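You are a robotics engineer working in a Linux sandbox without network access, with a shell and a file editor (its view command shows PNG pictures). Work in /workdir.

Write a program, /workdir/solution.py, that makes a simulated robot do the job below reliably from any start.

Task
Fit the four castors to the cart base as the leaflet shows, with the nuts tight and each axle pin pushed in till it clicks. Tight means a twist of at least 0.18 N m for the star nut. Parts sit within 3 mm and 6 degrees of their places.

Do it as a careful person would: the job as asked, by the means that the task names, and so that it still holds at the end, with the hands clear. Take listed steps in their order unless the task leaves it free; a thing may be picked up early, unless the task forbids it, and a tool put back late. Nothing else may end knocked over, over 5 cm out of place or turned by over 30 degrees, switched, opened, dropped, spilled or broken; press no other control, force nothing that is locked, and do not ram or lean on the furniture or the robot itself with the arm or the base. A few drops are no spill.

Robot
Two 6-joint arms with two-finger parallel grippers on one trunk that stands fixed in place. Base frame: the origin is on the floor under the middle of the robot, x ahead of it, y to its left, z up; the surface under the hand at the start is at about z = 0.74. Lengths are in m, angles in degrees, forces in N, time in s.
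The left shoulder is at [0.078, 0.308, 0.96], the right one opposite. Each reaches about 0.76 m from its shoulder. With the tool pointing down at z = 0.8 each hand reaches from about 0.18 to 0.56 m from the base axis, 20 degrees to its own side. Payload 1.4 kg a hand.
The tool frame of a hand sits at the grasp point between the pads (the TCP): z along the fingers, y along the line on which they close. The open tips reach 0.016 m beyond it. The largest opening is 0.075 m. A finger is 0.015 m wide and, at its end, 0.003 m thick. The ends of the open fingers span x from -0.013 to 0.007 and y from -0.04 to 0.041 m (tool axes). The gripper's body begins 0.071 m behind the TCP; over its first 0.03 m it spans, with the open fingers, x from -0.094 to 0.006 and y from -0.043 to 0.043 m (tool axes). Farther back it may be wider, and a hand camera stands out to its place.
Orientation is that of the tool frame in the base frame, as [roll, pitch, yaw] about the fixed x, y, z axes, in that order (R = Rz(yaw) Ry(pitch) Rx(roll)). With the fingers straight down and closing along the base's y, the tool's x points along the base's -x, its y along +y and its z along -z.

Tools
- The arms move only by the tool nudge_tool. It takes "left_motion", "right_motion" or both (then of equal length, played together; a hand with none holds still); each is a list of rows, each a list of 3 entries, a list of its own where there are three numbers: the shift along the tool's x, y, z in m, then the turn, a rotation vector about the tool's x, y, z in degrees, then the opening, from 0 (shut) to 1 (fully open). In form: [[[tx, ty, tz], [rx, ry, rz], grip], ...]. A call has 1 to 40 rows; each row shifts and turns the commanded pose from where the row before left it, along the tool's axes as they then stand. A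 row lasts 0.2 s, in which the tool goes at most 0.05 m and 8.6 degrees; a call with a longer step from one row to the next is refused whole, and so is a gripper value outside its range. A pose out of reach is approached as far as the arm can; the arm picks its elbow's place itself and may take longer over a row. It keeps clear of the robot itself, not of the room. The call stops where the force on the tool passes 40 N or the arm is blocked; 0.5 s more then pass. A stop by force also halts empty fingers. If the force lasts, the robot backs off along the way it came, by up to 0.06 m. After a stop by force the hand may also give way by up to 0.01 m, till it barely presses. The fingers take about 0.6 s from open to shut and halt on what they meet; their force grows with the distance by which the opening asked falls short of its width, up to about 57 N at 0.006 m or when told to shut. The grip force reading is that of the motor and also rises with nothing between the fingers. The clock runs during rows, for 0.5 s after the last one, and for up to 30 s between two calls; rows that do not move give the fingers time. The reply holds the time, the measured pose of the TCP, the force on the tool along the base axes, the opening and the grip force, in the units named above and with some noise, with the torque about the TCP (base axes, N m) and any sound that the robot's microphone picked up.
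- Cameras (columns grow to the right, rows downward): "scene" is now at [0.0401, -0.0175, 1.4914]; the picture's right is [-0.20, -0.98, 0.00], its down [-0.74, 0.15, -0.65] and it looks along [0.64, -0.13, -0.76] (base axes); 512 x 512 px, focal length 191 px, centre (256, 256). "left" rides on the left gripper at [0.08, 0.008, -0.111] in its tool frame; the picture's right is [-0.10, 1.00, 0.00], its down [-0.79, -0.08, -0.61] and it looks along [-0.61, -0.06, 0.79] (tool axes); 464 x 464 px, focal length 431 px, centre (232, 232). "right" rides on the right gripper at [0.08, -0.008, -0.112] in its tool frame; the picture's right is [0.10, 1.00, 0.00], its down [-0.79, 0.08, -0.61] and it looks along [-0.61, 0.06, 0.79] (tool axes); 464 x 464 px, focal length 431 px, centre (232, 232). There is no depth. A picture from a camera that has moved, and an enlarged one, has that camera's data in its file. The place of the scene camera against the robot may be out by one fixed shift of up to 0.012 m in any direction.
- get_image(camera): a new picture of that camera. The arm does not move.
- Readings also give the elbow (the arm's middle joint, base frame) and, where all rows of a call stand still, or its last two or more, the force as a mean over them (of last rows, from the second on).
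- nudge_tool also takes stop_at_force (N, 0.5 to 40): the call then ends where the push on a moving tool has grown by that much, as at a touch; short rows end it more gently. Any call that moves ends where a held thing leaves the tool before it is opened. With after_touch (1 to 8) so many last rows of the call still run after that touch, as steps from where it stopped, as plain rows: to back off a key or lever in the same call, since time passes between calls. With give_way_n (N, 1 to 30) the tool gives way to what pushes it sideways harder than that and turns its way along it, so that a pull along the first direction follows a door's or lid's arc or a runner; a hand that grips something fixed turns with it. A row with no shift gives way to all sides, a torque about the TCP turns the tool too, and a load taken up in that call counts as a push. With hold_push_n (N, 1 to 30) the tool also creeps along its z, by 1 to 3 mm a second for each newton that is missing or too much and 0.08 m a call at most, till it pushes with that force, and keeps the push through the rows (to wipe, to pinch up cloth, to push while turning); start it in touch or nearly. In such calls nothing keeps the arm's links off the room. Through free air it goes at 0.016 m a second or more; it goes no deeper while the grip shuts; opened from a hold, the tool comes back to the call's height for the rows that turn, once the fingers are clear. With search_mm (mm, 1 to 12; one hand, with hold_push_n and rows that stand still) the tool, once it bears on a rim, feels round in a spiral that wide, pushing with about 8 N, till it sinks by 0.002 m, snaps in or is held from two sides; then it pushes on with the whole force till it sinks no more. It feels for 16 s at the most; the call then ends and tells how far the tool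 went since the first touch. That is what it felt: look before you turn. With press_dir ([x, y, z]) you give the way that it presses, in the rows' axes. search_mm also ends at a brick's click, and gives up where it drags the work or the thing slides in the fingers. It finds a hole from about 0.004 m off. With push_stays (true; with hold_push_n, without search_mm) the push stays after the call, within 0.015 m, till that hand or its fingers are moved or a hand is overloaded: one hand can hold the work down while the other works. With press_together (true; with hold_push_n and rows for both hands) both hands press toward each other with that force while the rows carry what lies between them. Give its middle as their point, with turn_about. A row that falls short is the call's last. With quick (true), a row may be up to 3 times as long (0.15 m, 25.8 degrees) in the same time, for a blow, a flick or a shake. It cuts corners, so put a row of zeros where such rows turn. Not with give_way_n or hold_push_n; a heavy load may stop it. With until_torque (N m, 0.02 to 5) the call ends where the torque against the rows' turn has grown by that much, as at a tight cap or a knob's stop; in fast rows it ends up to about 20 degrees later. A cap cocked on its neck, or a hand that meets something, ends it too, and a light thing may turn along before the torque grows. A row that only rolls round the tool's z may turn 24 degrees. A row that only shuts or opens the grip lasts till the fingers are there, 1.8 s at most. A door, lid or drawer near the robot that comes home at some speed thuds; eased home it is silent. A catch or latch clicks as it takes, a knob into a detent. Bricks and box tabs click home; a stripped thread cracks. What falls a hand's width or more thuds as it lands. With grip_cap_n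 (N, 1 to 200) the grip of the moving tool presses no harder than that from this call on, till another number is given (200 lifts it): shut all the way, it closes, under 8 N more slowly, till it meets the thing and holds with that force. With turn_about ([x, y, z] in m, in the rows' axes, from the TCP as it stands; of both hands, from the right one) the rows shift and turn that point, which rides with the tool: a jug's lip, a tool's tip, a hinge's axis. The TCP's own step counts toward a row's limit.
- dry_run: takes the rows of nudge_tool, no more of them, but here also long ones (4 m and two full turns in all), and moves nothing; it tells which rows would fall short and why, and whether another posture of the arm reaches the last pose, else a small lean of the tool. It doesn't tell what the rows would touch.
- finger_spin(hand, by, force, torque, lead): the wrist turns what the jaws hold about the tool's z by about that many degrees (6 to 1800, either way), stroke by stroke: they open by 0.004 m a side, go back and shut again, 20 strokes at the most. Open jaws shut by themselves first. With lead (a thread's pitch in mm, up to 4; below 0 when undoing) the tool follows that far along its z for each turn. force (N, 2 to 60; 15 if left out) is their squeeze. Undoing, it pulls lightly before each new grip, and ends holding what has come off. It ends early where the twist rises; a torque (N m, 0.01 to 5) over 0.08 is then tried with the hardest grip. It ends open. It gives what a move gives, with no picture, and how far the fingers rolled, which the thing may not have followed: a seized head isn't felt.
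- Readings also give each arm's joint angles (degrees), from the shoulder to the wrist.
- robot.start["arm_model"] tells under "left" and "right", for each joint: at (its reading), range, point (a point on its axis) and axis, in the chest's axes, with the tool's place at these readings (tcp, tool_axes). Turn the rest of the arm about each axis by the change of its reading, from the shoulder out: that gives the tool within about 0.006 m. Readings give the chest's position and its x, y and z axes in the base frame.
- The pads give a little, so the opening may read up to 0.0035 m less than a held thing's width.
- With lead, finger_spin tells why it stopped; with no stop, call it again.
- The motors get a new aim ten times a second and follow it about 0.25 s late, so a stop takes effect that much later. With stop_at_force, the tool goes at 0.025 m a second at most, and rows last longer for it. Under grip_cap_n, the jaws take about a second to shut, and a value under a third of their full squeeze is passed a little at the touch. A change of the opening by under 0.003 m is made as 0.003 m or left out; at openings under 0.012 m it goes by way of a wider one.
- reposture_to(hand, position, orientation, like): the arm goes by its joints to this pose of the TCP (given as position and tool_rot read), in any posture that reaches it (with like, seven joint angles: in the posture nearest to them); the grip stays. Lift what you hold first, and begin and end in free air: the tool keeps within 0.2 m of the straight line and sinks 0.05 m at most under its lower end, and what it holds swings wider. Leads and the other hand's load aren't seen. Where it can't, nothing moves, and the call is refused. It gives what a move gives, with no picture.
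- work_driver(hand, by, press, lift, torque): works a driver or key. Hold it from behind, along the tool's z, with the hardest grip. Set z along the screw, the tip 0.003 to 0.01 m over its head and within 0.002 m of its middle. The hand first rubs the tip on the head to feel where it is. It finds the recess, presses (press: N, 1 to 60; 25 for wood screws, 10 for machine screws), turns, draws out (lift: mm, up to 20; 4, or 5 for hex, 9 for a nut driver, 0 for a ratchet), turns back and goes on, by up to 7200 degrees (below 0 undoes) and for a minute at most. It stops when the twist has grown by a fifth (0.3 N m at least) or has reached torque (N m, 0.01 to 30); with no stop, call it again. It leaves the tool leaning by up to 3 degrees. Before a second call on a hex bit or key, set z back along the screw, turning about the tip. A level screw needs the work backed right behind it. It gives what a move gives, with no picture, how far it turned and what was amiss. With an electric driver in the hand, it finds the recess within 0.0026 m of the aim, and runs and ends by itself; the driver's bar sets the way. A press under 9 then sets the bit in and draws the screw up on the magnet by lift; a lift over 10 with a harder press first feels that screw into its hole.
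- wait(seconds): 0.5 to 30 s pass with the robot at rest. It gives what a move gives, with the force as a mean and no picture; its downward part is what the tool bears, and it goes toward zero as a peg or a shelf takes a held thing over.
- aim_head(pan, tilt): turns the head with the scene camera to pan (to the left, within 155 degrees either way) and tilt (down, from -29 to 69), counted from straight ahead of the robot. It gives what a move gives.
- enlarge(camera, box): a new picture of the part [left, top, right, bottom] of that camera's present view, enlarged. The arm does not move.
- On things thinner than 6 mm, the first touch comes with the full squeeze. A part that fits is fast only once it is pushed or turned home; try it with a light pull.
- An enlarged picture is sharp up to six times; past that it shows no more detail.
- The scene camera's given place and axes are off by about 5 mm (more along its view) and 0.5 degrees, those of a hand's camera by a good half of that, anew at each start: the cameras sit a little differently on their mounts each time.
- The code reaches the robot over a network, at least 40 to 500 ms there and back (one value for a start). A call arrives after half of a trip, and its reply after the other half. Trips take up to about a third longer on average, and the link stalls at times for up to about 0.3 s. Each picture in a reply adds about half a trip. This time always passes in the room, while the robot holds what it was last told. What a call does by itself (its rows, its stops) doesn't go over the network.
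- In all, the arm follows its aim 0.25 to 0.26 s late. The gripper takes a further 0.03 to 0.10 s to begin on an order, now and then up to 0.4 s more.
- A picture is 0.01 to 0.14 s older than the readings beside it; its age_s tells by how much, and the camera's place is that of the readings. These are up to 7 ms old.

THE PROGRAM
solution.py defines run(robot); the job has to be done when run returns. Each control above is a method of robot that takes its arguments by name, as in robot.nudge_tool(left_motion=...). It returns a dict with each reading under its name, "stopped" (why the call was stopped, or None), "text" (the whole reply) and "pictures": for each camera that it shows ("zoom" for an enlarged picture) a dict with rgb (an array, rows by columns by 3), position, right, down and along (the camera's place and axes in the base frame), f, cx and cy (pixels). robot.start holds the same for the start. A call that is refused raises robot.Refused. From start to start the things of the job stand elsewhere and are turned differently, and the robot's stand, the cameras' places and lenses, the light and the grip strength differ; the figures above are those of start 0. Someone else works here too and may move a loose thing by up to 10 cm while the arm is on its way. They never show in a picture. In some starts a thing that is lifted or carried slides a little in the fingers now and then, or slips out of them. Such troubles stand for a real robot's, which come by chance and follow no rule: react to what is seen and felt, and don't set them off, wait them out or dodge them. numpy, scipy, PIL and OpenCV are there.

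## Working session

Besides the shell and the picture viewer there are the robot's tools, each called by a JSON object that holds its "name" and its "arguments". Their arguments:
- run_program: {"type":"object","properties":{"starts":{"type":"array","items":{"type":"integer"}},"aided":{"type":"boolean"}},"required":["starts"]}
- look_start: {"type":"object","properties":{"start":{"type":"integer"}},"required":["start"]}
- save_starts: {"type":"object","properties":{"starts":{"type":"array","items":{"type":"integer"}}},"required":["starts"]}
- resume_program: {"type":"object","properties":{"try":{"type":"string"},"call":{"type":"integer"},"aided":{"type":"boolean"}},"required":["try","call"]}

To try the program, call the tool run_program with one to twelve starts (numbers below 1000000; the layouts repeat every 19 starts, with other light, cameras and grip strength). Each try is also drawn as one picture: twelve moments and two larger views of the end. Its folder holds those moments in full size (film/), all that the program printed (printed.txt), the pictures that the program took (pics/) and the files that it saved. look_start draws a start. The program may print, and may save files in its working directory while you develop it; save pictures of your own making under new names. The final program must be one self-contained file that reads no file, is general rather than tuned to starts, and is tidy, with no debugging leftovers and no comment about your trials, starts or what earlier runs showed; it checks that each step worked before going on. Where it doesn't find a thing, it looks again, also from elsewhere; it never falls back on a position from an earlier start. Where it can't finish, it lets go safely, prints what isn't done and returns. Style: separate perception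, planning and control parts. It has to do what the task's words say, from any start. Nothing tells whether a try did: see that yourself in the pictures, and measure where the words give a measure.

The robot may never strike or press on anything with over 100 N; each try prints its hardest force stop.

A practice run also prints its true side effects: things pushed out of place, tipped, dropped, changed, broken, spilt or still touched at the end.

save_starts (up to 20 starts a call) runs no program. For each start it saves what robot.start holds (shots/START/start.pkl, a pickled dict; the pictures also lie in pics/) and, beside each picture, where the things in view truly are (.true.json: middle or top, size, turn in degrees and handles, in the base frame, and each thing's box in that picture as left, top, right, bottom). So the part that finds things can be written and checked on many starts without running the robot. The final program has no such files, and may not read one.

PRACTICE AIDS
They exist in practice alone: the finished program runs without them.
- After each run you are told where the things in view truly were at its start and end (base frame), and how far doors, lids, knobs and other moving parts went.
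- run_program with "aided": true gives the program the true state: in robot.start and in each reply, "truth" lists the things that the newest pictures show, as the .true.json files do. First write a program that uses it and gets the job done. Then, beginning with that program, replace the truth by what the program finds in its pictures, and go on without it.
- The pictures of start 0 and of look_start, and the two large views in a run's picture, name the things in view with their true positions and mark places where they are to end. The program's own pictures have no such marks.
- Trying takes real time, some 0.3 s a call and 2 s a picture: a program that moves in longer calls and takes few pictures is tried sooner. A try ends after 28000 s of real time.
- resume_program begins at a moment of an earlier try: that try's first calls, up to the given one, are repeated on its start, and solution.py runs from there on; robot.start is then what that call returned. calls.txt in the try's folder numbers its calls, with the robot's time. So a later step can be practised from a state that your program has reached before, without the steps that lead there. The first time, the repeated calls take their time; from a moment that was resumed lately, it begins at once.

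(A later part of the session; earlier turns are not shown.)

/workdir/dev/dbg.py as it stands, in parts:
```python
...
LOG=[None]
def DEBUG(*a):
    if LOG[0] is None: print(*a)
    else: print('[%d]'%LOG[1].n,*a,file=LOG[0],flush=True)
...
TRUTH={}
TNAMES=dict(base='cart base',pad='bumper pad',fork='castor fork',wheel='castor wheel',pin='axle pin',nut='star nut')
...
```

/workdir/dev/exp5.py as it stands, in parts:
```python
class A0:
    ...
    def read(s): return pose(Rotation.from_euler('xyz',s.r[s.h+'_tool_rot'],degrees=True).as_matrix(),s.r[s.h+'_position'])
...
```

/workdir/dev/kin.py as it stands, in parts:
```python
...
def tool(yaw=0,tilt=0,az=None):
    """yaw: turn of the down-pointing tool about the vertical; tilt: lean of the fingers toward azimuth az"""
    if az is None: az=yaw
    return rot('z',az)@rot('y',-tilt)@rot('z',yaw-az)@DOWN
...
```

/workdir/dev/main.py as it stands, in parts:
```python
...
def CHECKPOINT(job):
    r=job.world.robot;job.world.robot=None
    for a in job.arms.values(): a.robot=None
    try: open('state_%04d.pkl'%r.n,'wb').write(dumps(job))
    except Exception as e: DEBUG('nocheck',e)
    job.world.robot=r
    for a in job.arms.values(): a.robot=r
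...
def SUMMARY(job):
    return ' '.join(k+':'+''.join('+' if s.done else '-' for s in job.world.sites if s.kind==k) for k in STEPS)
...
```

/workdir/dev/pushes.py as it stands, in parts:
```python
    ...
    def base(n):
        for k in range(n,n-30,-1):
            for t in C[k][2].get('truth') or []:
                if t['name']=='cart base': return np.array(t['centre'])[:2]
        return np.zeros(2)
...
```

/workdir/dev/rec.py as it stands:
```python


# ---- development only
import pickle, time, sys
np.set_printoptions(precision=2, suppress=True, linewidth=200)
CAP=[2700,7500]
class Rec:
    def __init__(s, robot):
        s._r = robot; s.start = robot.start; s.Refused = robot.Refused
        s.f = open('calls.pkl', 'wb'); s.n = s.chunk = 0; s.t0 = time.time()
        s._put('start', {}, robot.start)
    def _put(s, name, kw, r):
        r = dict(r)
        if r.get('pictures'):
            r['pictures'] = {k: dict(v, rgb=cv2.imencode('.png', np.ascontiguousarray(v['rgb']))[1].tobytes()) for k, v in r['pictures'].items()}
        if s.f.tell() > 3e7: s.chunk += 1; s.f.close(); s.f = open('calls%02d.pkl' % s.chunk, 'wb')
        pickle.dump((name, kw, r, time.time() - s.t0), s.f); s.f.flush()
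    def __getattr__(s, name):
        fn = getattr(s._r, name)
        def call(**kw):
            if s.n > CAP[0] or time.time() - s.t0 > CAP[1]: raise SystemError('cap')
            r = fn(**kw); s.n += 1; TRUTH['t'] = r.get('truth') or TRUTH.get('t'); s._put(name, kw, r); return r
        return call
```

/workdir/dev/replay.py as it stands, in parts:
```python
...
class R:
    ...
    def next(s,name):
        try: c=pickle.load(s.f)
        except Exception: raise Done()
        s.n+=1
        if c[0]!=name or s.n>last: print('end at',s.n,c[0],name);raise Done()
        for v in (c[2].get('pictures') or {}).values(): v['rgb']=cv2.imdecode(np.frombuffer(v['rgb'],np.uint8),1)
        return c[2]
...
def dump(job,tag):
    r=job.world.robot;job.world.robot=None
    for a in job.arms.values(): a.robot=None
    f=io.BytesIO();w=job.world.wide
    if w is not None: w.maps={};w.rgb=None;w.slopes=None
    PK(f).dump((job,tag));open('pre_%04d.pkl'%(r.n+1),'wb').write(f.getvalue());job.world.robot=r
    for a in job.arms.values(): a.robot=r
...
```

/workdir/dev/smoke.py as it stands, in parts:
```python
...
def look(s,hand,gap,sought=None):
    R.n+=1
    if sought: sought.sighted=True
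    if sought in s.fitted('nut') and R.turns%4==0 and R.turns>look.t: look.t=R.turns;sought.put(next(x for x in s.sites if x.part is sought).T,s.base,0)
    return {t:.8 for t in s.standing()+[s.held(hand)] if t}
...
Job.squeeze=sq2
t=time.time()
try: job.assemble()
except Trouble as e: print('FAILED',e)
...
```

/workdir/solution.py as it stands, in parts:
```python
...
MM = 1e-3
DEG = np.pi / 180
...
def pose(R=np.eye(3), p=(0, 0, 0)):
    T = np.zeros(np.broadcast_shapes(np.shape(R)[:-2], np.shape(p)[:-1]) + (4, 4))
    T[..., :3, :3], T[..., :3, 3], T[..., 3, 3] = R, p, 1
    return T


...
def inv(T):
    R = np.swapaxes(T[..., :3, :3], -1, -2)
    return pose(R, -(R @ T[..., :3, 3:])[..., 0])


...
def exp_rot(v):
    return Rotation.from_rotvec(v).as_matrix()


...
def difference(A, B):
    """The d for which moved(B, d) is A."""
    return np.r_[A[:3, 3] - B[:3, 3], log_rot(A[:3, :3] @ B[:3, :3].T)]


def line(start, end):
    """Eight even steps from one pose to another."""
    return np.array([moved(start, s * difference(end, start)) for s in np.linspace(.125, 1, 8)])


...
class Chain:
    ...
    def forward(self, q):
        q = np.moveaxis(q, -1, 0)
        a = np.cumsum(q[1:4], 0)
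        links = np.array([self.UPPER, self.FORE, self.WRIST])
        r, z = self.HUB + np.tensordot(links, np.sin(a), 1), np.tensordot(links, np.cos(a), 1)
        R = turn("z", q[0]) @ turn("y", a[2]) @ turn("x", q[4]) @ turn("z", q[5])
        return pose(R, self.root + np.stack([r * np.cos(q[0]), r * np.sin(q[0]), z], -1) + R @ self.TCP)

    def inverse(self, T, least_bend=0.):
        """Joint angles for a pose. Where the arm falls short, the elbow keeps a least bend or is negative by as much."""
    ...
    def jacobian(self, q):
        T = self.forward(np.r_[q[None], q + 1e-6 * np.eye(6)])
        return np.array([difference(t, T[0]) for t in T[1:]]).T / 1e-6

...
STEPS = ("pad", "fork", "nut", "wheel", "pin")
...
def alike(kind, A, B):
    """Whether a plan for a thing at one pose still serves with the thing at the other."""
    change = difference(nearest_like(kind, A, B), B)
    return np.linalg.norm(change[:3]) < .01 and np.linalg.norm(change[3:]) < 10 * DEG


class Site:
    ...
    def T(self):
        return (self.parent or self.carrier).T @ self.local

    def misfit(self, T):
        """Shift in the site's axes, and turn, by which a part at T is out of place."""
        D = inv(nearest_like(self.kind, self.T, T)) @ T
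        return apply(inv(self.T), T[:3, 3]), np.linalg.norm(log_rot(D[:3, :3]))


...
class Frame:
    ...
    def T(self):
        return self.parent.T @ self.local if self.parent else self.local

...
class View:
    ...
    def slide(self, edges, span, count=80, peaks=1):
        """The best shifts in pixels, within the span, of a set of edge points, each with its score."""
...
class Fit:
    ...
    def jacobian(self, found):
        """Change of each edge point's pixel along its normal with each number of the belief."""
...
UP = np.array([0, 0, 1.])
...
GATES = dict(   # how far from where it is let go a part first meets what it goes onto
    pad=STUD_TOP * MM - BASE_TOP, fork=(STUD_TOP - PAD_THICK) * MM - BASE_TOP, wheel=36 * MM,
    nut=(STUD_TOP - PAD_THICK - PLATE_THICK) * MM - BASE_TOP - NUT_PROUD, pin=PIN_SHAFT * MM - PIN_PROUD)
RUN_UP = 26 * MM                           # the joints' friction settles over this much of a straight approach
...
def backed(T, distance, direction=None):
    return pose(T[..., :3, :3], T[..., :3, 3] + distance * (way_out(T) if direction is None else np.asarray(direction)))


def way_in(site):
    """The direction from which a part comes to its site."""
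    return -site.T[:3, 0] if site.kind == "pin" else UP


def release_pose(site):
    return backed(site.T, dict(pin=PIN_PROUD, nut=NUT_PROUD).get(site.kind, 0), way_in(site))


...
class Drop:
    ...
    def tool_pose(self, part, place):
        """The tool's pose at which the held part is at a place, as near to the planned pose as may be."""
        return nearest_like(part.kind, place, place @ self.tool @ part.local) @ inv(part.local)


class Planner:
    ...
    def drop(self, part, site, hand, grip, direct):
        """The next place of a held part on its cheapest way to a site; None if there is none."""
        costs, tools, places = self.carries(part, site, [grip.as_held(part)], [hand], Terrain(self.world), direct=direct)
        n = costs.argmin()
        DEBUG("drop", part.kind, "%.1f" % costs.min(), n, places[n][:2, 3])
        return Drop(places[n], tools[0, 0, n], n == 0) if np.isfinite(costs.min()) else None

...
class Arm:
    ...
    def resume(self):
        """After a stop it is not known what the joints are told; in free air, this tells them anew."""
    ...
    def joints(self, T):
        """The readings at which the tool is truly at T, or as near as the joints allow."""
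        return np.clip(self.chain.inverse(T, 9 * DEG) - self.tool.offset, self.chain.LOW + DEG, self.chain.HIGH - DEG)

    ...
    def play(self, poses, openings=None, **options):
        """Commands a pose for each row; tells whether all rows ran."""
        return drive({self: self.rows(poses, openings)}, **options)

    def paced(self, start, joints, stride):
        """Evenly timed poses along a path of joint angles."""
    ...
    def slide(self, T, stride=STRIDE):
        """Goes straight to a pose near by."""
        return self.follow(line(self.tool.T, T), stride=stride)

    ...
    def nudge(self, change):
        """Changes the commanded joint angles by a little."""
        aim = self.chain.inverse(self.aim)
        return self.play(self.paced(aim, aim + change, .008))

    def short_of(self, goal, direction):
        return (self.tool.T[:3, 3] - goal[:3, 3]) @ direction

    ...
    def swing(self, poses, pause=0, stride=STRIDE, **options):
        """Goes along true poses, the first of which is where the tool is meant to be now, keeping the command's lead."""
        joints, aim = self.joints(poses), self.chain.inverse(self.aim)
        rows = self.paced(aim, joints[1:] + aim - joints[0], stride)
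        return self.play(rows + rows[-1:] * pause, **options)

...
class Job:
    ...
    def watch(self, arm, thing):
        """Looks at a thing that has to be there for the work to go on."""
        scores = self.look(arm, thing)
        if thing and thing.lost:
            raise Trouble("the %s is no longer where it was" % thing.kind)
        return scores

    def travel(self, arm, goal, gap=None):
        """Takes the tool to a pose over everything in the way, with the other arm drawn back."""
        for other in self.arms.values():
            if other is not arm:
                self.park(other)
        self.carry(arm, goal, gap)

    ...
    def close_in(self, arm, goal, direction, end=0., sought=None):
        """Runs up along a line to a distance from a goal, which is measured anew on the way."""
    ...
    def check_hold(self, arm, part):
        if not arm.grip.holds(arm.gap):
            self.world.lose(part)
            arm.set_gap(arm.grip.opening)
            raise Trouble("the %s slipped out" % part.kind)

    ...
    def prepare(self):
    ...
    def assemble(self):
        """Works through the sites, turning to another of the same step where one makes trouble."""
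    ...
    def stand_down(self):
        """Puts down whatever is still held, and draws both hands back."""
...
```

```bash
cd /workdir && cat > dev/exp9.py <<'E'
import random
def true_rel(part,site):
    tr=TRUTH.get('t') or []
    def near(t):
        c=[x for x in tr if x['name']==TNAMES[t.kind] and np.linalg.norm(np.array(x['centre'])-t.middle)<.05]
        return min(c,key=lambda x:np.linalg.norm(np.array(x['centre'])-t.middle)) if c else None
    p,f=near(part),near(site.parent);w=near(next(s.part for s in SITES_ if s.kind=='wheel'))
    if not(p and f): return np.full(10,np.nan)
    R=site.T[:3,:3].T
    return np.r_[R@(np.array(p['centre'])-f['centre'])/MM,p.get('tilt',np.nan),(R@(np.array(w['centre'])-f['centre'])/MM if w else [np.nan]*3),np.array(f['centre'])/MM]
SITES_=[];DATA=[]
class Pusher:
    def __init__(s,arm,goal,direction,part,site,rec):
        s.arm,s.goal,s.d,s.part,s.site,s.rec=arm,goal,direction,part,site,rec
        s.lead=arm.chain.inverse(arm.aim)-.7*arm.tool.q-.3*arm.joints(backed(goal,s.left,direction));s.asked=s.left;s.snapped=False
    @property
    def left(s): return s.arm.short_of(s.goal,s.d)
    def log(s,tag):
        a=s.arm;e=difference(a.tool.T,backed(s.goal,s.left,s.d));R=s.site.T[:3,:3].T;e=np.r_[R@e[:3]/MM,R@e[3:]/DEG];t=true_rel(s.part,s.site)
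        s.snapped|='snap' in a.text
        s.rec['steps'].append((tag,s.left/MM,e,t,(a.chain.inverse(a.aim)-a.tool.q)/DEG));DEBUG('   ',tag,'left %.1f'%(s.left/MM),e[1:],'true',t[:7])
    def target(s,lag,straight=4*MM):
        a=s.arm;tq=s.d@a.chain.jacobian(a.tool.q)[:3];give=tq/a.STIFFNESS/(tq**2/a.STIFFNESS).sum()
        return s.lead+a.joints(backed(s.goal,s.left-min(lag,straight),s.d))-max(0,lag-straight)*give
    def go(s,lag,tag,straight=4*MM):
        s.asked=s.left-lag;s.arm.nudge(s.target(lag,straight)-s.arm.chain.inverse(s.arm.aim));s.log(tag)
    def push(s,enough,lag,tag='push',straight=4*MM,step=4*MM):
        while s.left>enough and s.left-s.asked<lag-MM and s.asked>-lag:
            s.go(s.left-max(min(s.asked,s.left)-step,s.left-lag),tag,straight)
    def wobble(s,lag,moves,tag,straight=4*MM):
        a=s.arm;base=s.target(lag,straight);here=backed(s.goal,s.left,s.d);S=s.site.T;s.asked=s.left-lag
        P=np.array([S@pose(exp_rot(m[3:]*DEG),m[:3]*MM)@inv(S)@here for m in np.r_[np.zeros((1,6)),moves,np.zeros((1,6))]])
        J=base+a.joints(P)-a.joints(here)
        a.play(a.paced(a.chain.inverse(a.aim),J[0],.015)[:-1]+list(a.chain.forward(J)));s.log(tag)
    def builtin(s,tag,**k):
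        a=s.arm
        try: a.play([a.aim]*k.pop('rows'),press_dir=(-a.read[:3,:3].T@s.d).tolist(),**k)
        except a.robot.Refused as e: DEBUG('refused',e);return
        a.aim,a.astray=a.read,True;s.lead=0*s.lead;s.asked=s.left;s.log(tag)
PH=np.arange(1,25)*2*np.pi/12
def pat(**k):
    m=np.zeros((len(PH),6))
    for n,(amp,ph) in k.items(): m[:,dict(y=1,z=2,roll=3,pitch=4,yaw=5)[n]]=amp*np.sin(PH+ph)*np.minimum(1,np.minimum(np.arange(1,25),np.arange(24,0,-1))/3)
    return m
L=20*MM
DEEP=dict(z=lambda p:p.wobble(L,pat(z=(7,0)),'z'),pitch=lambda p:p.wobble(L,pat(pitch=(3.5,0)),'pitch'),roll=lambda p:p.wobble(L,pat(roll=(9,0)),'roll'),
  yaw=lambda p:p.wobble(L,pat(yaw=(4,0)),'yaw'),y=lambda p:p.wobble(L,pat(y=(7,0)),'y'),hard=lambda p:p.push(2*MM,44*MM,'hard',step=7*MM),
  cone=lambda p:p.wobble(L,pat(pitch=(3.5,0),yaw=(4,1.57)),'cone'),straight=lambda p:p.wobble(L,pat(),'straight',L),
  rolls=lambda p:p.wobble(12*MM,pat(roll=(9,0)),'rolls',12*MM),hold=lambda p:p.builtin('hold',rows=12,hold_push_n=3))
_enter=Job.enter
def enter(self,arm,part,site,drop):
    if part.kind!='pin': return _enter(self,arm,part,site,drop)
    CHECKPOINT(self);direction=way_in(site);start=GATES['pin']+2*MM+RUN_UP+10*MM;aim=-.5*MM;planned=part.local
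    def goal(): return backed(drop.tool_pose(part,release_pose(site)),aim,UP)
    def inspect(sought=None):
        self.check_hold(arm,part);self.look(arm,sought);return site.misfit(part.T)[0]/MM
    self.travel(arm,backed(backed(goal(),start,direction),15*MM,UP))
    while True:
        last=time.time()-arm.robot.t0>BUDGET
        mode=random.choice(['plain','servo','servo','feel','search'] if len(DATA)>8 and not last else ['plain','servo','feel'])
        rec=dict(mode=mode,steps=[],corner=site.corner,hand=arm.hand,tilt=arm.grip.tilt,n=arm.robot.n,q=arm.tool.q/DEG);DATA.append(rec)
        if arm.astray: arm.resume()
        self.watch(arm,self.world.base)
        if not alike('pin',part.local,planned): return False
        arm.slide(backed(goal(),start,direction),.015)
        self.close_in(arm,goal,direction,GATES['pin']+(5 if mode=='servo' else 3)*MM)
        rec['gate']=[inspect()];rec['gate_true']=[true_rel(part,site)];DEBUG('TRIAL',mode,'gate',rec['gate'][-1],rec['gate_true'][-1][:4])
        for _ in range(3*(mode=='servo')):
            if np.hypot(rec['gate'][-1][1],rec['gate'][-1][2]-aim/MM)<.8: break
            left=arm.short_of(goal(),direction)
            arm.nudge(arm.joints(backed(goal(),max(left-.7*MM,GATES['pin']+3*MM),direction))-arm.tool.q)
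            rec['gate'].append(inspect());rec['gate_true'].append(true_rel(part,site));DEBUG('  servo',rec['gate'][-1],rec['gate_true'][-1][:4])
        p=Pusher(arm,goal(),direction,part,site,rec);p.log('start')
        if mode=='search': p.builtin('search',rows=5,hold_push_n=3,search_mm=4)
        else:
            p.push(2*MM,10*MM,'first',step=3*MM)
            if mode=='feel' and p.left>14*MM:
                k=np.arange(1,33);m=np.zeros((32,6));m[:,1]=k/32*6*np.cos(k*np.pi/4);m[:,2]=k/32*6*np.sin(k*np.pi/4);p.wobble(9*MM,m,'spiral')
            p.push(2*MM,24*MM if p.left<14*MM or random.random()<.5 else 0)
            if p.left<13.5*MM:
                for name in random.sample([k for k in DEEP if k!='hold' or len(DATA)>8],3):
                    if p.left>2.5*MM and not arm.astray: DEEP[name](p)
            if not arm.astray: p.go(0,'off')
        rec['end']=inspect(self.world.base);rec['end_true']=true_rel(part,site);DEBUG('END',rec['end'],rec['end_true'][:7],'snapped',p.snapped)
        pickle.dump(DATA,open('data.pkl','wb'))
        if p.snapped or last and rec['end'][0]>-16.5: return True
        back=backed(arm.tool.T,start-arm.short_of(goal(),direction),direction)
        arm.swing(np.r_[arm.tool.T[None],line(arm.tool.T,back)],stride=.012)
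        arm.slide(backed(back,15*MM,UP))
BUDGET=3600;CAP[:]=[3000,4200]
def run(robot):
    robot=Rec(robot);LOG[:]=[open('log.txt','w'),robot];Job.advance=_advance;Job.enter=enter
    try:
        job=Job(robot);random.seed(int(robot.start['left_position'][0]*1e4));job.prepare()
        sign=np.sign(job.world.base.T[0,0]);corner=random.choice([(1,1),(1,-1),(-1,1),(-1,-1)])
        job.world.sites=SITES_[:]=[s for s in job.world.sites if s.corner==corner];job.review=lambda kind:None;del job.review;Job.review=lambda s,kind:None
        try: job.assemble()
        except Trouble as t: DEBUG('FAILED',t);print('FAILED',t)
        CHECKPOINT(job);job.stand_down()
    except Exception:
        DEBUG(traceback.format_exc());print(traceback.format_exc()[-200:])
    print(SUMMARY(job),len(DATA),'trials',robot.n,'calls %.0f s'%(time.time()-robot.t0))
E
cat > dev/expa.sh <<'E'
#!/bin/bash
# expa.sh FILE : experiment from the start
cd /workdir; cat src/p*.py dev/rec.py dev/dbg.py > solution.py; echo "KINDS=STEPS;SITES=None;STATE=None" >> solution.py; sed '/^def run/,$d' dev/main.py >> solution.py; cat $1 >> solution.py; python3 -m py_compile solution.py
E
chmod +x dev/expa.sh; dev/expa.sh dev/exp9.py
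cat > /tmp/sm9.py <<'E'
src=open('/workdir/dev/smoke.py').read()
head,tail=src.split('t=time.time()\ntry')
exec(head)
exec(open('/workdir/dev/exp9.py').read().replace('BUDGET=3600;CAP[:]=[3000,4200]','BUDGET=6'))
R.t0=time.time();CHECKPOINT=lambda j:None
Job.enter=enter;W.sites=SITES_[:]=[s for s in W.sites if s.corner==(1,1)];Job.review=lambda s,k:None
_r=R.reply;R.reply=lambda stopped=None,text='':_r(stopped,'')
import os;os.chdir('/tmp')
job.assemble();print(SUMMARY(job),len(DATA))
for name,f in DEEP.items():
    a=job.arms['left'];s=W.sites[-1];f(Pusher(a,a.tool.T,way_in(s),s.part,s,dict(steps=[])))
E
python3 /tmp/sm9.py 021_start100; grep -c TRIAL /tmp/smoke.txt; tail -22 /tmp/smoke.txt | cut -c1-150
```

```text
pad:+ fork:+ nut:+ wheel:+ pin:+ 169
169
[3740] HEARD None ['']
[3740] squeezed gap 45.0 False
[3741] HEARD None ['']
[3742] HEARD None ['']
[3743] HEARD None ['']
[3743]     z left -20.0 [ 1.04  4.21 -0.2  -3.67 -0.18] true [nan nan nan nan nan nan nan]
[3744] HEARD None ['']
[3744]     pitch left -20.0 [ 1.28  5.12 -0.17 -3.69 -0.11] true [nan nan nan nan nan nan nan]
[3745] HEARD None ['']
[3745]     roll left -19.9 [ 1.56  6.05 -0.15 -3.72 -0.04] true [nan nan nan nan nan nan nan]
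[3746] HEARD None ['']
[3746]     yaw left -19.9 [ 1.88  7.   -0.13 -3.76  0.02] true [nan nan nan nan nan nan nan]
[3747] HEARD None ['']
[3747]     y left -19.9 [ 2.24  7.97 -0.11 -3.82  0.09] true [nan nan nan nan nan nan nan]
[3748] HEARD None ['']
[3748]     cone left -19.8 [ 2.67  8.97 -0.1  -3.89  0.15] true [nan nan nan nan nan nan nan]
[3749] HEARD None ['']
[3749]     straight left -11.8 [ 3.1  -3.19 -0.    0.   -0.  ] true [nan nan nan nan nan nan nan]
[3750] HEARD None ['']
[3750]     rolls left -2.6 [ 3.46 -3.55 -0.   -0.   -0.  ] true [nan nan nan nan nan nan nan]
[3751] HEARD None ['']
[3751]     hold left 0.0 [0. 0. 0. 0. 0.] true [nan nan nan nan nan nan nan]
```

{"name": "run_program", "arguments": {"starts": [110,111,112,113,114,115,116,117,118,119,120,121], "aided": true}}

```text
start 110: the program ran to its end; ended at 1398 s after 1188 calls; force stops 0; side effects: none; picture: runs/024_start110/film.png
truly, at the start (base frame, m): cart base middle [0.545, -0.03, 0.773], turned -90.0 degrees; bumper pad middle [0.36, 0.363, 0.753], turned 172.0 degrees; castor fork middle [0.392, 0.21, 0.771], turned -90.0 degrees; castor wheel middle [0.392, -0.251, 0.776], turned -90.0 degrees; bumper pad middle [0.474, 0.348, 0.753], turned -90.0 degrees; castor fork middle [0.474, 0.21, 0.771], turned -90.0 degrees; castor wheel middle [0.474, -0.251, 0.776], turned -90.0 degrees; bumper pad middle [0.556, 0.348, 0.753], turned -90.0 degrees; castor fork middle [0.556, 0.21, 0.771], turned -90.0 degrees; castor wheel middle [0.556, -0.251, 0.776], turned -90.0 degrees; bumper pad middle [0.638, 0.348, 0.753], turned -90.0 degrees; castor fork middle [0.638, 0.21, 0.771], turned -90.0 degrees; castor wheel middle [0.638, -0.251, 0.776],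 turned -90.0 degrees; star nut middle [0.4, -0.376, 0.757], turned -62.0 degrees; axle pin middle [0.397, -0.335, 0.763], turned -90.0 degrees; star nut middle [0.484, -0.376, 0.757], turned -143.0 degrees
truly, at the end (base frame, m): cart base middle [0.409, -0.028, 0.773], turned -92.0 degrees; bumper pad middle [0.329, -0.122, 0.779], turned 88.0 degrees; castor fork middle [0.328, -0.127, 0.805], turned 88.0 degrees; castor wheel middle [0.327, -0.152, 0.817], turned -92.0 degrees; bumper pad middle [0.473, 0.348, 0.753], turned -90.0 degrees; castor fork middle [0.473, 0.21, 0.771], turned -90.0 degrees; castor wheel middle [0.473, -0.25, 0.776], turned -90.0 degrees; bumper pad middle [0.555, 0.348, 0.753], turned -90.0 degrees; castor fork middle [0.555, 0.21, 0.771], turned -90.0 degrees; castor wheel middle [0.555, -0.25, 0.776], turned -90.0 degrees; bumper pad middle [0.637, 0.348, 0.753], turned -90.0 degrees; castor fork middle [0.637, 0.21, 0.771], turned -90.0 degrees; castor wheel middle [0.637, -0.25, 0.776], turned -90.0 degrees; star nut middle [0.329, -0.093, 0.795], turned 151.0 degrees; axle pin middle [0.335, -0.152, 0.818], turned 88.0 degrees; star nut middle [0.483, -0.376, 0.757], turned -143.0 degrees
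pad:+ fork:+ nut:+ wheel:+ pin:+ 33 trials 1188 calls 4127 s

start 111: the program ran to its end; ended at 1404 s after 1012 calls; force stops 0; side effects: none; picture: runs/024_start111/film.png
truly, at the start (base frame, m): cart base middle [0.545, 0.02, 0.773], turned -90.0 degrees; bumper pad middle [0.392, 0.398, 0.753], turned -90.0 degrees; castor fork middle [0.392, 0.26, 0.771], turned -90.0 degrees; castor wheel middle [0.392, -0.201, 0.776], turned -90.0 degrees; bumper pad middle [0.474, 0.398, 0.753], turned -90.0 degrees; castor fork middle [0.474, 0.26, 0.771], turned -90.0 degrees; castor wheel middle [0.474, -0.201, 0.776], turned -90.0 degrees; bumper pad middle [0.556, 0.398, 0.753], turned -90.0 degrees; castor fork middle [0.556, 0.26, 0.771], turned -90.0 degrees; castor wheel middle [0.556, -0.201, 0.776], turned -90.0 degrees; bumper pad middle [0.662, 0.411, 0.753], turned -46.0 degrees; castor fork middle [0.638, 0.26, 0.771], turned -90.0 degrees; castor wheel middle [0.638, -0.201, 0.776], turned -90.0 degrees; star nut middle [0.41, -0.323, 0.757], turned 147.0 degrees; axle pin middle [0.397, -0.285, 0.763], turned -90.0 degrees; star nut middle [0.347, -0.454, 0.748], turned -106.0 degrees
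truly, at the end (base frame, m): cart base middle [0.422, 0.027, 0.773], turned -90.0 degrees; bumper pad middle [0.5, -0.069, 0.779], turned 90.0 degrees; castor fork middle [0.501, -0.075, 0.805], turned 90.0 degrees; castor wheel middle [0.5, -0.1, 0.817], turned -90.0 degrees; bumper pad middle [0.473, 0.398, 0.753], turned -90.0 degrees; castor fork middle [0.473, 0.26, 0.771], turned -90.0 degrees; castor wheel middle [0.473, -0.2, 0.776], turned -90.0 degrees; bumper pad middle [0.555, 0.398, 0.753], turned -90.0 degrees; castor fork middle [0.555, 0.26, 0.771], turned -90.0 degrees; castor wheel middle [0.555, -0.2, 0.776], turned -90.0 degrees; bumper pad middle [0.661, 0.411, 0.753], turned -46.0 degrees; castor fork middle [0.637, 0.26, 0.771], turned -90.0 degrees; castor wheel middle [0.637, -0.2, 0.776], turned -90.0 degrees; star nut middle [0.409, -0.323, 0.757], turned 147.0 degrees; axle pin middle [0.508, -0.1, 0.818], turned 90.0 degrees; star nut middle [0.5, -0.039, 0.795], turned 136.0 degrees
pad:+ fork:+ nut:+ wheel:+ pin:+ 20 trials 1012 calls 3860 s

start 112: the program ran to its end; ended at 1570 s after 1159 calls; force stops 0; side effects: cb pin0 is still touched; picture: runs/024_start112/film.png
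truly, at the start (base frame, m): cart base middle [0.545, -0.03, 0.773], turned -90.0 degrees; bumper pad middle [0.353, 0.356, 0.753], turned -70.0 degrees; castor fork middle [0.392, 0.21, 0.771], turned -90.0 degrees; castor wheel middle [0.392, -0.251, 0.776], turned -90.0 degrees; bumper pad middle [0.474, 0.348, 0.753], turned -90.0 degrees; castor fork middle [0.474, 0.21, 0.771], turned -90.0 degrees; castor wheel middle [0.474, -0.251, 0.776], turned -90.0 degrees; bumper pad middle [0.556, 0.348, 0.753], turned -90.0 degrees; castor fork middle [0.556, 0.21, 0.771], turned -90.0 degrees; castor wheel middle [0.556, -0.251, 0.776], turned -90.0 degrees; castor fork middle [0.638, 0.21, 0.771], turned -90.0 degrees; castor wheel middle [0.638, -0.251, 0.776], turned -90.0 degrees; star nut middle [0.357, -0.454, 0.757], turned -171.0 degrees; axle pin middle [0.397, -0.335, 0.763], turned -90.0 degrees; star nut middle [0.344, -0.296, 0.757], turned -117.0 degrees; star nut middle [0.516, -0.464, 0.757], turned 100.0 degrees
truly, at the end (base frame, m): cart base middle [0.424, -0.035, 0.773], turned -91.0 degrees; bumper pad middle [0.347, 0.064, 0.779], turned 89.0 degrees; castor fork middle [0.347, 0.068, 0.805], turned -91.0 degrees; castor wheel middle [0.346, 0.093, 0.817], turned -91.0 degrees; bumper pad middle [0.475, 0.348, 0.753], turned -90.0 degrees; castor fork middle [0.475, 0.21, 0.771], turned -90.0 degrees; castor wheel middle [0.475, -0.25, 0.776], turned -90.0 degrees; bumper pad middle [0.557, 0.348, 0.753], turned -90.0 degrees; castor fork middle [0.557, 0.21, 0.771], turned -90.0 degrees; castor wheel middle [0.557, -0.251, 0.776], turned -90.0 degrees; bumper pad middle [0.639, 0.348, 0.753], turned -90.0 degrees; castor fork middle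 [0.639, 0.21, 0.771], turned -90.0 degrees; castor wheel middle [0.639, -0.251, 0.776], turned -90.0 degrees; star nut middle [0.358, -0.454, 0.757], turned -171.0 degrees; axle pin middle [0.303, 0.092, 0.817], turned -91.0 degrees; star nut middle [0.347, 0.033, 0.795], turned -109.0 degrees
tion.py", line 2335, in call
    if s.n > CAP[0] or time.time() - s.t0 > CAP[1]: raise SystemError('cap')
                                                    ^^^^^^^^^^^^^^^^^^^^^^^^
SystemError: cap

pad:+ fork:+ nut:+ wheel:+ pin:- 35 trials 1159 calls 4204 s

start 113: the program ran to its end; ended at 1385 s after 1181 calls; force stops 0; side effects: none; picture: runs/024_start113/film.png
truly, at the start (base frame, m): cart base middle [0.544, 0.019, 0.773], turned -90.0 degrees; bumper pad middle [0.359, 0.408, 0.753], turned 172.0 degrees; castor fork middle [0.391, 0.259, 0.771], turned -90.0 degrees; castor wheel middle [0.392, -0.202, 0.776], turned -90.0 degrees; bumper pad middle [0.472, 0.397, 0.753], turned -90.0 degrees; castor fork middle [0.473, 0.259, 0.771], turned -90.0 degrees; castor wheel middle [0.474, -0.202, 0.776], turned -90.0 degrees; bumper pad middle [0.554, 0.397, 0.753], turned -90.0 degrees; castor fork middle [0.555, 0.259, 0.771], turned -90.0 degrees; castor wheel middle [0.556, -0.201, 0.776], turned -90.0 degrees; bumper pad middle [0.664, 0.414, 0.753], turned 50.0 degrees; castor fork middle [0.637, 0.259, 0.771], turned -90.0 degrees; castor wheel middle [0.638, -0.201, 0.776], turned -90.0 degrees; star nut middle [0.51, -0.404, 0.757], turned -6.0 degrees; axle pin middle [0.397, -0.286, 0.763], turned -90.0 degrees; star nut middle [0.331, -0.317, 0.751], turned 130.0 degrees
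truly, at the end (base frame, m): cart base middle [0.421, 0.026, 0.773], turned -88.0 degrees; bumper pad middle [0.34, 0.12, 0.779], turned 92.0 degrees; castor fork middle [0.34, 0.125, 0.805], turned -88.0 degrees; castor wheel middle [0.34, 0.15, 0.817], turned -88.0 degrees; bumper pad middle [0.473, 0.397, 0.753], turned -90.0 degrees; castor fork middle [0.473, 0.259, 0.771], turned -90.0 degrees; castor wheel middle [0.474, -0.202, 0.776], turned -90.0 degrees; bumper pad middle [0.555, 0.397, 0.753], turned -90.0 degrees; castor fork middle [0.555, 0.259, 0.771], turned -90.0 degrees; castor wheel middle [0.556, -0.201, 0.776], turned -90.0 degrees; bumper pad middle [0.665, 0.413, 0.753], turned 50.0 degrees; castor fork middle [0.637, 0.259, 0.771], turned -90.0 degrees; castor wheel middle [0.638, -0.201, 0.776], turned -90.0 degrees; star nut middle [0.511, -0.404, 0.757], turned -6.0 degrees; axle pin middle [0.332, 0.15, 0.818], turned -88.0 degrees; star nut middle [0.331, -0.317, 0.751], turned 130.0 degrees
pad:+ fork:+ nut:+ wheel:+ pin:+ 27 trials 1181 calls 3858 s

start 114: the program ran to its end; ended at 1598 s after 1093 calls; force stops 0; side effects: cb pin0 is still touched; picture: runs/024_start114/film.png
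truly, at the start (base frame, m): cart base middle [0.545, -0.08, 0.773], turned -90.0 degrees; bumper pad middle [0.37, 0.287, 0.753], turned 104.0 degrees; castor fork middle [0.392, 0.16, 0.771], turned -90.0 degrees; castor wheel middle [0.392, -0.301, 0.776], turned -90.0 degrees; bumper pad middle [0.474, 0.298, 0.753], turned -90.0 degrees; castor fork middle [0.474, 0.16, 0.771], turned -90.0 degrees; castor wheel middle [0.474, -0.301, 0.776], turned -90.0 degrees; bumper pad middle [0.556, 0.298, 0.753], turned -90.0 degrees; castor fork middle [0.556, 0.16, 0.771], turned -90.0 degrees; castor wheel middle [0.556, -0.301, 0.776], turned -90.0 degrees; bumper pad middle [0.638, 0.298, 0.753], turned -90.0 degrees; castor fork middle [0.638, 0.16, 0.771], turned -90.0 degrees; castor wheel middle [0.638, -0.301, 0.776], turned -90.0 degrees; star nut middle [0.465, -0.471, 0.757], turned 172.0 degrees; axle pin middle [0.397, -0.385, 0.763], turned -90.0 degrees; star nut middle [0.539, -0.462, 0.757], turned 37.0 degrees
truly, at the end (base frame, m): cart base middle [0.421, -0.099, 0.773], turned -91.0 degrees; bumper pad middle [0.497, -0.198, 0.779], turned 88.0 degrees; castor fork middle [0.497, -0.203, 0.805], turned 89.0 degrees; castor wheel middle [0.497, -0.228, 0.816], turned -91.0 degrees; bumper pad middle [0.473, 0.298, 0.753], turned -90.0 degrees; castor fork middle [0.473, 0.16, 0.771], turned -90.0 degrees; castor wheel middle [0.473, -0.3, 0.776], turned -90.0 degrees; bumper pad middle [0.555, 0.298, 0.753], turned -90.0 degrees; castor fork middle [0.555, 0.16, 0.771], turned -90.0 degrees; castor wheel middle [0.555, -0.301, 0.776], turned -90.0 degrees; bumper pad middle [0.637, 0.298, 0.753], turned -90.0 degrees; castor fork middle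 [0.637, 0.16, 0.771], turned -90.0 degrees; castor wheel middle [0.637, -0.301, 0.776], turned -90.0 degrees; star nut middle [0.498, -0.168, 0.795], turned 20.0 degrees; axle pin middle [0.532, -0.227, 0.82], turned 79.0 degrees; star nut middle [0.538, -0.462, 0.757], turned 37.0 degrees
tion.py", line 2335, in call
    if s.n > CAP[0] or time.time() - s.t0 > CAP[1]: raise SystemError('cap')
                                                    ^^^^^^^^^^^^^^^^^^^^^^^^
SystemError: cap

pad:+ fork:+ nut:+ wheel:+ pin:- 28 trials 1093 calls 4204 s

start 115: the program ran to its end; ended at 1533 s after 1039 calls; force stops 0; side effects: none; picture: runs/024_start115/film.png
truly, at the start (base frame, m): cart base middle [0.554, -0.107, 0.773], turned -90.0 degrees; bumper pad middle [0.374, 0.283, 0.753], turned 80.0 degrees; castor fork middle [0.392, 0.16, 0.771], turned -90.0 degrees; castor wheel middle [0.392, -0.301, 0.776], turned -90.0 degrees; bumper pad middle [0.474, 0.298, 0.753], turned -90.0 degrees; castor fork middle [0.474, 0.16, 0.771], turned -90.0 degrees; castor wheel middle [0.474, -0.301, 0.776], turned -90.0 degrees; bumper pad middle [0.556, 0.298, 0.753], turned -90.0 degrees; castor fork middle [0.556, 0.16, 0.771], turned -90.0 degrees; castor wheel middle [0.556, -0.301, 0.776], turned -90.0 degrees; bumper pad middle [0.638, 0.298, 0.753], turned -90.0 degrees; castor fork middle [0.638, 0.16, 0.771], turned -90.0 degrees; castor wheel middle [0.638, -0.301, 0.776], turned -90.0 degrees; star nut middle [0.375, -0.432, 0.757], turned -42.0 degrees; axle pin middle [0.397, -0.385, 0.763], turned -90.0 degrees; star nut middle [0.518, -0.456, 0.757], turned -34.0 degrees
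truly, at the end (base frame, m): cart base middle [0.414, -0.1, 0.773], turned -90.0 degrees; bumper pad middle [0.337, -0.197, 0.779], turned -89.0 degrees; castor fork middle [0.337, -0.203, 0.805], turned 91.0 degrees; castor wheel middle [0.336, -0.228, 0.817], turned -89.0 degrees; bumper pad middle [0.474, 0.298, 0.753], turned -90.0 degrees; castor fork middle [0.474, 0.16, 0.771], turned -90.0 degrees; castor wheel middle [0.473, -0.3, 0.776], turned -90.0 degrees; bumper pad middle [0.556, 0.298, 0.753], turned -90.0 degrees; castor fork middle [0.556, 0.16, 0.771], turned -90.0 degrees; castor wheel middle [0.555, -0.3, 0.776], turned -90.0 degrees; bumper pad middle [0.638, 0.298, 0.753], turned -90.0 degrees; castor fork middle [0.638, 0.16, 0.771], turned -90.0 degrees; castor wheel middle [0.637, -0.3, 0.776], turned -90.0 degrees; star nut middle [0.336, -0.167, 0.795], turned 124.0 degrees; axle pin middle [0.344, -0.228, 0.818], turned 91.0 degrees; star nut middle [0.517, -0.456, 0.757], turned -34.0 degrees
pad:+ fork:+ nut:+ wheel:+ pin:+ 23 trials 1039 calls 3881 s

start 116: the program ran to its end; ended at 1654 s after 1272 calls; force stops 0; side effects: cb base is still touched; cb pin0 is still touched; picture: runs/024_start116/film.png
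truly, at the start (base frame, m): cart base middle [0.554, 0.081, 0.773], turned 85.0 degrees; bumper pad middle [0.392, 0.448, 0.753], turned -90.0 degrees; castor fork middle [0.392, 0.31, 0.771], turned -90.0 degrees; castor wheel middle [0.392, -0.151, 0.776], turned -90.0 degrees; bumper pad middle [0.474, 0.448, 0.753], turned -90.0 degrees; castor fork middle [0.474, 0.31, 0.771], turned -90.0 degrees; castor wheel middle [0.474, -0.151, 0.776], turned -90.0 degrees; bumper pad middle [0.556, 0.448, 0.753], turned -90.0 degrees; castor fork middle [0.556, 0.31, 0.771], turned -90.0 degrees; castor wheel middle [0.556, -0.151, 0.776], turned -90.0 degrees; castor wheel middle [0.638, -0.151, 0.776], turned -90.0 degrees; star nut middle [0.434, -0.364, 0.757], turned 140.0 degrees; axle pin middle [0.397, -0.235, 0.763], turned -90.0 degrees; star nut middle [0.52, -0.401, 0.748], turned 77.0 degrees; axle pin middle [0.479, -0.235, 0.763], turned -90.0 degrees; star nut middle [0.365, -0.38, 0.749], turned 80.0 degrees
truly, at the end (base frame, m): cart base middle [0.41, 0.035, 0.773], turned 88.0 degrees; bumper pad middle [0.335, 0.135, 0.779], turned 88.0 degrees; castor fork middle [0.335, 0.14, 0.805], turned -92.0 degrees; castor wheel middle [0.335, 0.165, 0.817], turned -92.0 degrees; bumper pad middle [0.475, 0.448, 0.753], turned -90.0 degrees; castor fork middle [0.475, 0.31, 0.771], turned -90.0 degrees; castor wheel middle [0.475, -0.151, 0.776], turned -90.0 degrees; bumper pad middle [0.557, 0.448, 0.753], turned -90.0 degrees; castor fork middle [0.557, 0.31, 0.771], turned -90.0 degrees; castor wheel middle [0.557, -0.151, 0.776], turned -90.0 degrees; bumper pad middle [0.657, 0.413, 0.753], turned 172.0 degrees; castor fork middle [0.639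, 0.31, 0.771], turned -90.0 degrees; castor wheel middle [0.639, -0.151, 0.776], turned -90.0 degrees; star nut middle [0.435, -0.364, 0.757], turned 140.0 degrees; axle pin middle [0.453, 0.03, 0.782], turned -122.0 degrees; star nut middle [0.52, -0.401, 0.748], turned 77.0 degrees
tion.py", line 2335, in call
    if s.n > CAP[0] or time.time() - s.t0 > CAP[1]: raise SystemError('cap')
                                                    ^^^^^^^^^^^^^^^^^^^^^^^^
SystemError: cap

pad:+ fork:+ nut:+ wheel:+ pin:- 39 trials 1272 calls 4205 s

start 117: the program ran to its end; ended at 1414 s after 913 calls; force stops 0; side effects: none; picture: runs/024_start117/film.png
truly, at the start (base frame, m): cart base middle [0.543, -0.077, 0.773], turned -89.0 degrees; bumper pad middle [0.385, 0.299, 0.753], turned -89.0 degrees; castor fork middle [0.387, 0.161, 0.771], turned -89.0 degrees; castor wheel middle [0.394, -0.3, 0.776], turned -89.0 degrees; bumper pad middle [0.467, 0.3, 0.753], turned -89.0 degrees; castor fork middle [0.469, 0.162, 0.771], turned -89.0 degrees; castor wheel middle [0.476, -0.298, 0.776], turned -89.0 degrees; bumper pad middle [0.549, 0.301, 0.753], turned -89.0 degrees; castor fork middle [0.551, 0.163, 0.771], turned -89.0 degrees; castor wheel middle [0.558, -0.297, 0.776], turned -89.0 degrees; castor fork middle [0.633, 0.165, 0.771], turned -89.0 degrees; castor wheel middle [0.64, -0.296, 0.776], turned -89.0 degrees; star nut middle [0.556, -0.459, 0.757], turned 126.0 degrees; star nut middle [0.348, -0.307, 0.757], turned -46.0 degrees; axle pin middle [0.482, -0.383, 0.763], turned -89.0 degrees; star nut middle [0.494, -0.534, 0.748], turned 169.0 degrees
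truly, at the end (base frame, m): cart base middle [0.427, -0.055, 0.773], turned -92.0 degrees; bumper pad middle [0.353, 0.045, 0.779], turned 88.0 degrees; castor fork middle [0.353, 0.051, 0.805], turned -93.0 degrees; castor wheel middle [0.355, 0.075, 0.817], turned -93.0 degrees; bumper pad middle [0.468, 0.3, 0.753], turned -89.0 degrees; castor fork middle [0.47, 0.162, 0.771], turned -89.0 degrees; castor wheel middle [0.476, -0.298, 0.776], turned -89.0 degrees; bumper pad middle [0.55, 0.301, 0.753], turned -89.0 degrees; castor fork middle [0.552, 0.163, 0.771], turned -89.0 degrees; castor wheel middle [0.558, -0.297, 0.776], turned -89.0 degrees; bumper pad middle [0.632, 0.303, 0.753], turned -89.0 degrees; castor fork middle [0.634, 0.165, 0.771], turned -89.0 degrees; castor wheel middle [0.64, -0.296, 0.776], turned -89.0 degrees; axle pin middle [0.346, 0.076, 0.818], turned -92.0 degrees; star nut middle [0.352, 0.015, 0.795], turned -35.0 degrees; axle pin middle [0.483, -0.383, 0.763], turned -87.0 degrees
pad:+ fork:+ nut:+ wheel:+ pin:+ 21 trials 913 calls 3889 s

start 118: the program ran to its end; ended at 1522 s after 930 calls; force stops 0; side effects: none; picture: runs/024_start118/film.png
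truly, at the start (base frame, m): cart base middle [0.545, -0.03, 0.773], turned -90.0 degrees; bumper pad middle [0.369, 0.346, 0.753], turned -150.0 degrees; castor fork middle [0.392, 0.21, 0.771], turned -90.0 degrees; castor wheel middle [0.392, -0.251, 0.776], turned -90.0 degrees; bumper pad middle [0.474, 0.348, 0.753], turned -90.0 degrees; castor fork middle [0.474, 0.21, 0.771], turned -90.0 degrees; castor wheel middle [0.474, -0.251, 0.776], turned -90.0 degrees; bumper pad middle [0.556, 0.348, 0.753], turned -90.0 degrees; castor fork middle [0.556, 0.21, 0.771], turned -90.0 degrees; castor wheel middle [0.556, -0.251, 0.776], turned -90.0 degrees; castor fork middle [0.638, 0.21, 0.771], turned -90.0 degrees; castor wheel middle [0.638, -0.251, 0.776], turned -90.0 degrees; star nut middle [0.349, -0.508, 0.748], turned 155.0 degrees; axle pin middle [0.397, -0.335, 0.763], turned -90.0 degrees; star nut middle [0.365, -0.44, 0.757], turned 155.0 degrees; star nut middle [0.464, -0.48, 0.749], turned -29.0 degrees
truly, at the end (base frame, m): cart base middle [0.429, -0.025, 0.773], turned -94.0 degrees; bumper pad middle [0.513, 0.068, 0.779], turned 86.0 degrees; castor fork middle [0.513, 0.072, 0.805], turned -94.0 degrees; castor wheel middle [0.516, 0.097, 0.817], turned -94.0 degrees; bumper pad middle [0.476, 0.348, 0.753], turned -90.0 degrees; castor fork middle [0.476, 0.21, 0.771], turned -90.0 degrees; castor wheel middle [0.475, -0.251, 0.776], turned -90.0 degrees; bumper pad middle [0.558, 0.348, 0.753], turned -90.0 degrees; castor fork middle [0.558, 0.21, 0.771], turned -90.0 degrees; castor wheel middle [0.557, -0.251, 0.776], turned -90.0 degrees; bumper pad middle [0.668, 0.349, 0.753], turned -28.0 degrees; castor fork middle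 [0.64, 0.21, 0.771], turned -90.0 degrees; castor wheel middle [0.639, -0.251, 0.776], turned -90.0 degrees; star nut middle [0.511, 0.037, 0.795], turned -166.0 degrees; axle pin middle [0.497, 0.099, 0.818], turned -94.0 degrees; star nut middle [0.366, -0.44, 0.757], turned 155.0 degrees
tion.py", line 2335, in call
    if s.n > CAP[0] or time.time() - s.t0 > CAP[1]: raise SystemError('cap')
                                                    ^^^^^^^^^^^^^^^^^^^^^^^^
SystemError: cap

pad:+ fork:+ nut:+ wheel:+ pin:- 23 trials 930 calls 4201 s

start 119: the program ran to its end; ended at 563 s after 258 calls; force stops 0; side effects: none; picture: runs/024_start119/film.png
truly, at the start (base frame, m): cart base middle [0.545, -0.03, 0.773], turned -90.0 degrees; bumper pad middle [0.368, 0.331, 0.753], turned -9.0 degrees; castor fork middle [0.392, 0.21, 0.771], turned -90.0 degrees; castor wheel middle [0.392, -0.251, 0.776], turned -90.0 degrees; bumper pad middle [0.474, 0.348, 0.753], turned -90.0 degrees; castor fork middle [0.474, 0.21, 0.771], turned -90.0 degrees; castor wheel middle [0.474, -0.251, 0.776], turned -90.0 degrees; bumper pad middle [0.556, 0.348, 0.753], turned -90.0 degrees; castor fork middle [0.556, 0.21, 0.771], turned -90.0 degrees; castor wheel middle [0.556, -0.251, 0.776], turned -90.0 degrees; castor fork middle [0.638, 0.21, 0.771], turned -90.0 degrees; castor wheel middle [0.638, -0.251, 0.776], turned -90.0 degrees; star nut middle [0.429, -0.451, 0.757], turned -33.0 degrees; axle pin middle [0.397, -0.335, 0.763], turned -90.0 degrees; star nut middle [0.431, -0.51, 0.748], turned -137.0 degrees; star nut middle [0.519, -0.375, 0.757], turned 13.0 degrees
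truly, at the end (base frame, m): cart base middle [0.423, -0.019, 0.773], turned -91.0 degrees; bumper pad middle [0.345, 0.079, 0.779], turned -91.0 degrees; castor fork middle [0.345, 0.084, 0.805], turned -91.0 degrees; castor wheel middle [0.392, -0.25, 0.776], turned -90.0 degrees; bumper pad middle [0.474, 0.348, 0.753], turned -90.0 degrees; castor fork middle [0.474, 0.21, 0.771], turned -90.0 degrees; castor wheel middle [0.474, -0.25, 0.776], turned -90.0 degrees; bumper pad middle [0.556, 0.348, 0.753], turned -90.0 degrees; castor fork middle [0.556, 0.21, 0.771], turned -90.0 degrees; castor wheel middle [0.556, -0.25, 0.776], turned -90.0 degrees; bumper pad middle [0.638, 0.348, 0.753], turned -90.0 degrees; castor fork middle [0.638, 0.21, 0.771], turned -90.0 degrees; castor wheel middle [0.638, -0.25, 0.776], turned -90.0 degrees; star nut middle [0.429, -0.451, 0.757], turned -32.0 degrees; axle pin middle [0.397, -0.336, 0.763], turned -88.0 degrees; star nut middle [0.431, -0.51, 0.748], turned -137.0 degrees
FAILED the nut is no longer where it was
pad:+ fork:+ nut:- wheel:- pin:- 0 trials 258 calls 913 s

start 120: the program ran to its end; ended at 1610 s after 1079 calls; force stops 0; side effects: cb pin0 is still touched; picture: runs/024_start120/film.png
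truly, at the start (base frame, m): cart base middle [0.545, -0.08, 0.773], turned -90.0 degrees; bumper pad middle [0.392, 0.298, 0.753], turned -90.0 degrees; castor fork middle [0.392, 0.16, 0.771], turned -90.0 degrees; castor wheel middle [0.392, -0.301, 0.776], turned -90.0 degrees; bumper pad middle [0.474, 0.298, 0.753], turned -90.0 degrees; castor fork middle [0.474, 0.16, 0.771], turned -90.0 degrees; castor wheel middle [0.474, -0.301, 0.776], turned -90.0 degrees; bumper pad middle [0.556, 0.298, 0.753], turned -90.0 degrees; castor fork middle [0.556, 0.16, 0.771], turned -90.0 degrees; castor wheel middle [0.556, -0.301, 0.776], turned -90.0 degrees; bumper pad middle [0.67, 0.305, 0.753], turned 94.0 degrees; castor fork middle [0.638, 0.16, 0.771], turned -90.0 degrees; castor wheel middle [0.638, -0.301, 0.776], turned -90.0 degrees; star nut middle [0.384, -0.428, 0.757], turned 66.0 degrees; axle pin middle [0.397, -0.385, 0.763], turned -90.0 degrees; star nut middle [0.455, -0.42, 0.757], turned 12.0 degrees
truly, at the end (base frame, m): cart base middle [0.425, -0.087, 0.773], turned -91.0 degrees; bumper pad middle [0.346, -0.182, 0.779], turned -91.0 degrees; castor fork middle [0.346, -0.188, 0.805], turned 89.0 degrees; castor wheel middle [0.419, -0.296, 0.765], turned -72.0 degrees; bumper pad middle [0.473, 0.298, 0.753], turned -90.0 degrees; castor fork middle [0.473, 0.16, 0.771], turned -90.0 degrees; castor wheel middle [0.346, -0.213, 0.816], turned -91.0 degrees; bumper pad middle [0.555, 0.298, 0.753], turned -90.0 degrees; castor fork middle [0.555, 0.16, 0.771], turned -90.0 degrees; castor wheel middle [0.555, -0.3, 0.776], turned -90.0 degrees; bumper pad middle [0.669, 0.305, 0.753], turned 94.0 degrees; castor fork middle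 [0.637, 0.16, 0.771], turned -90.0 degrees; castor wheel middle [0.637, -0.3, 0.776], turned -90.0 degrees; star nut middle [0.346, -0.153, 0.795], turned 51.0 degrees; axle pin middle [0.38, -0.214, 0.817], turned 90.0 degrees; star nut middle [0.454, -0.42, 0.757], turned 12.0 degrees
tion.py", line 2335, in call
    if s.n > CAP[0] or time.time() - s.t0 > CAP[1]: raise SystemError('cap')
                                                    ^^^^^^^^^^^^^^^^^^^^^^^^
SystemError: cap

pad:+ fork:+ nut:+ wheel:+ pin:- 30 trials 1079 calls 4212 s

start 121: the program ran to its end; ended at 1439 s after 1047 calls; force stops 0; side effects: none; picture: runs/024_start121/film.png
truly, at the start (base frame, m): cart base middle [0.55, 0.024, 0.773], turned -91.0 degrees; bumper pad middle [0.401, 0.404, 0.753], turned -91.0 degrees; castor fork middle [0.4, 0.266, 0.771], turned -91.0 degrees; castor wheel middle [0.394, -0.195, 0.776], turned -91.0 degrees; bumper pad middle [0.483, 0.403, 0.753], turned -91.0 degrees; castor fork middle [0.482, 0.265, 0.771], turned -91.0 degrees; castor wheel middle [0.476, -0.196, 0.776], turned -91.0 degrees; bumper pad middle [0.565, 0.402, 0.753], turned -91.0 degrees; castor fork middle [0.564, 0.264, 0.771], turned -91.0 degrees; castor wheel middle [0.558, -0.197, 0.776], turned -91.0 degrees; bumper pad middle [0.647, 0.401, 0.753], turned -91.0 degrees; castor fork middle [0.646, 0.263, 0.771], turned -91.0 degrees; castor wheel middle [0.64, -0.198, 0.776], turned -91.0 degrees; star nut middle [0.388, -0.459, 0.748], turned 170.0 degrees; axle pin middle [0.398, -0.279, 0.763], turned -91.0 degrees; star nut middle [0.338, -0.434, 0.748], turned -98.0 degrees
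truly, at the end (base frame, m): cart base middle [0.44, 0.009, 0.773], turned -91.0 degrees; bumper pad middle [0.365, 0.107, 0.779], turned 89.0 degrees; castor fork middle [0.364, 0.113, 0.805], turned -91.0 degrees; castor wheel middle [0.366, 0.138, 0.817], turned -91.0 degrees; bumper pad middle [0.485, 0.403, 0.753], turned -91.0 degrees; castor fork middle [0.483, 0.265, 0.771], turned -91.0 degrees; castor wheel middle [0.477, -0.196, 0.776], turned -91.0 degrees; bumper pad middle [0.567, 0.402, 0.753], turned -91.0 degrees; castor fork middle [0.565, 0.264, 0.771], turned -91.0 degrees; castor wheel middle [0.559, -0.197, 0.776], turned -91.0 degrees; bumper pad middle [0.649, 0.401, 0.753], turned -91.0 degrees; castor fork middle [0.647, 0.263, 0.771], turned -91.0 degrees; castor wheel middle [0.641, -0.198, 0.776], turned -91.0 degrees; star nut middle [0.388, -0.459, 0.748], turned 170.0 degrees; axle pin middle [0.358, 0.138, 0.818], turned -91.0 degrees; star nut middle [0.364, 0.078, 0.795], turned -35.0 degrees
pad:+ fork:+ nut:+ wheel:+ pin:+ 29 trials 1047 calls 4110 s
```

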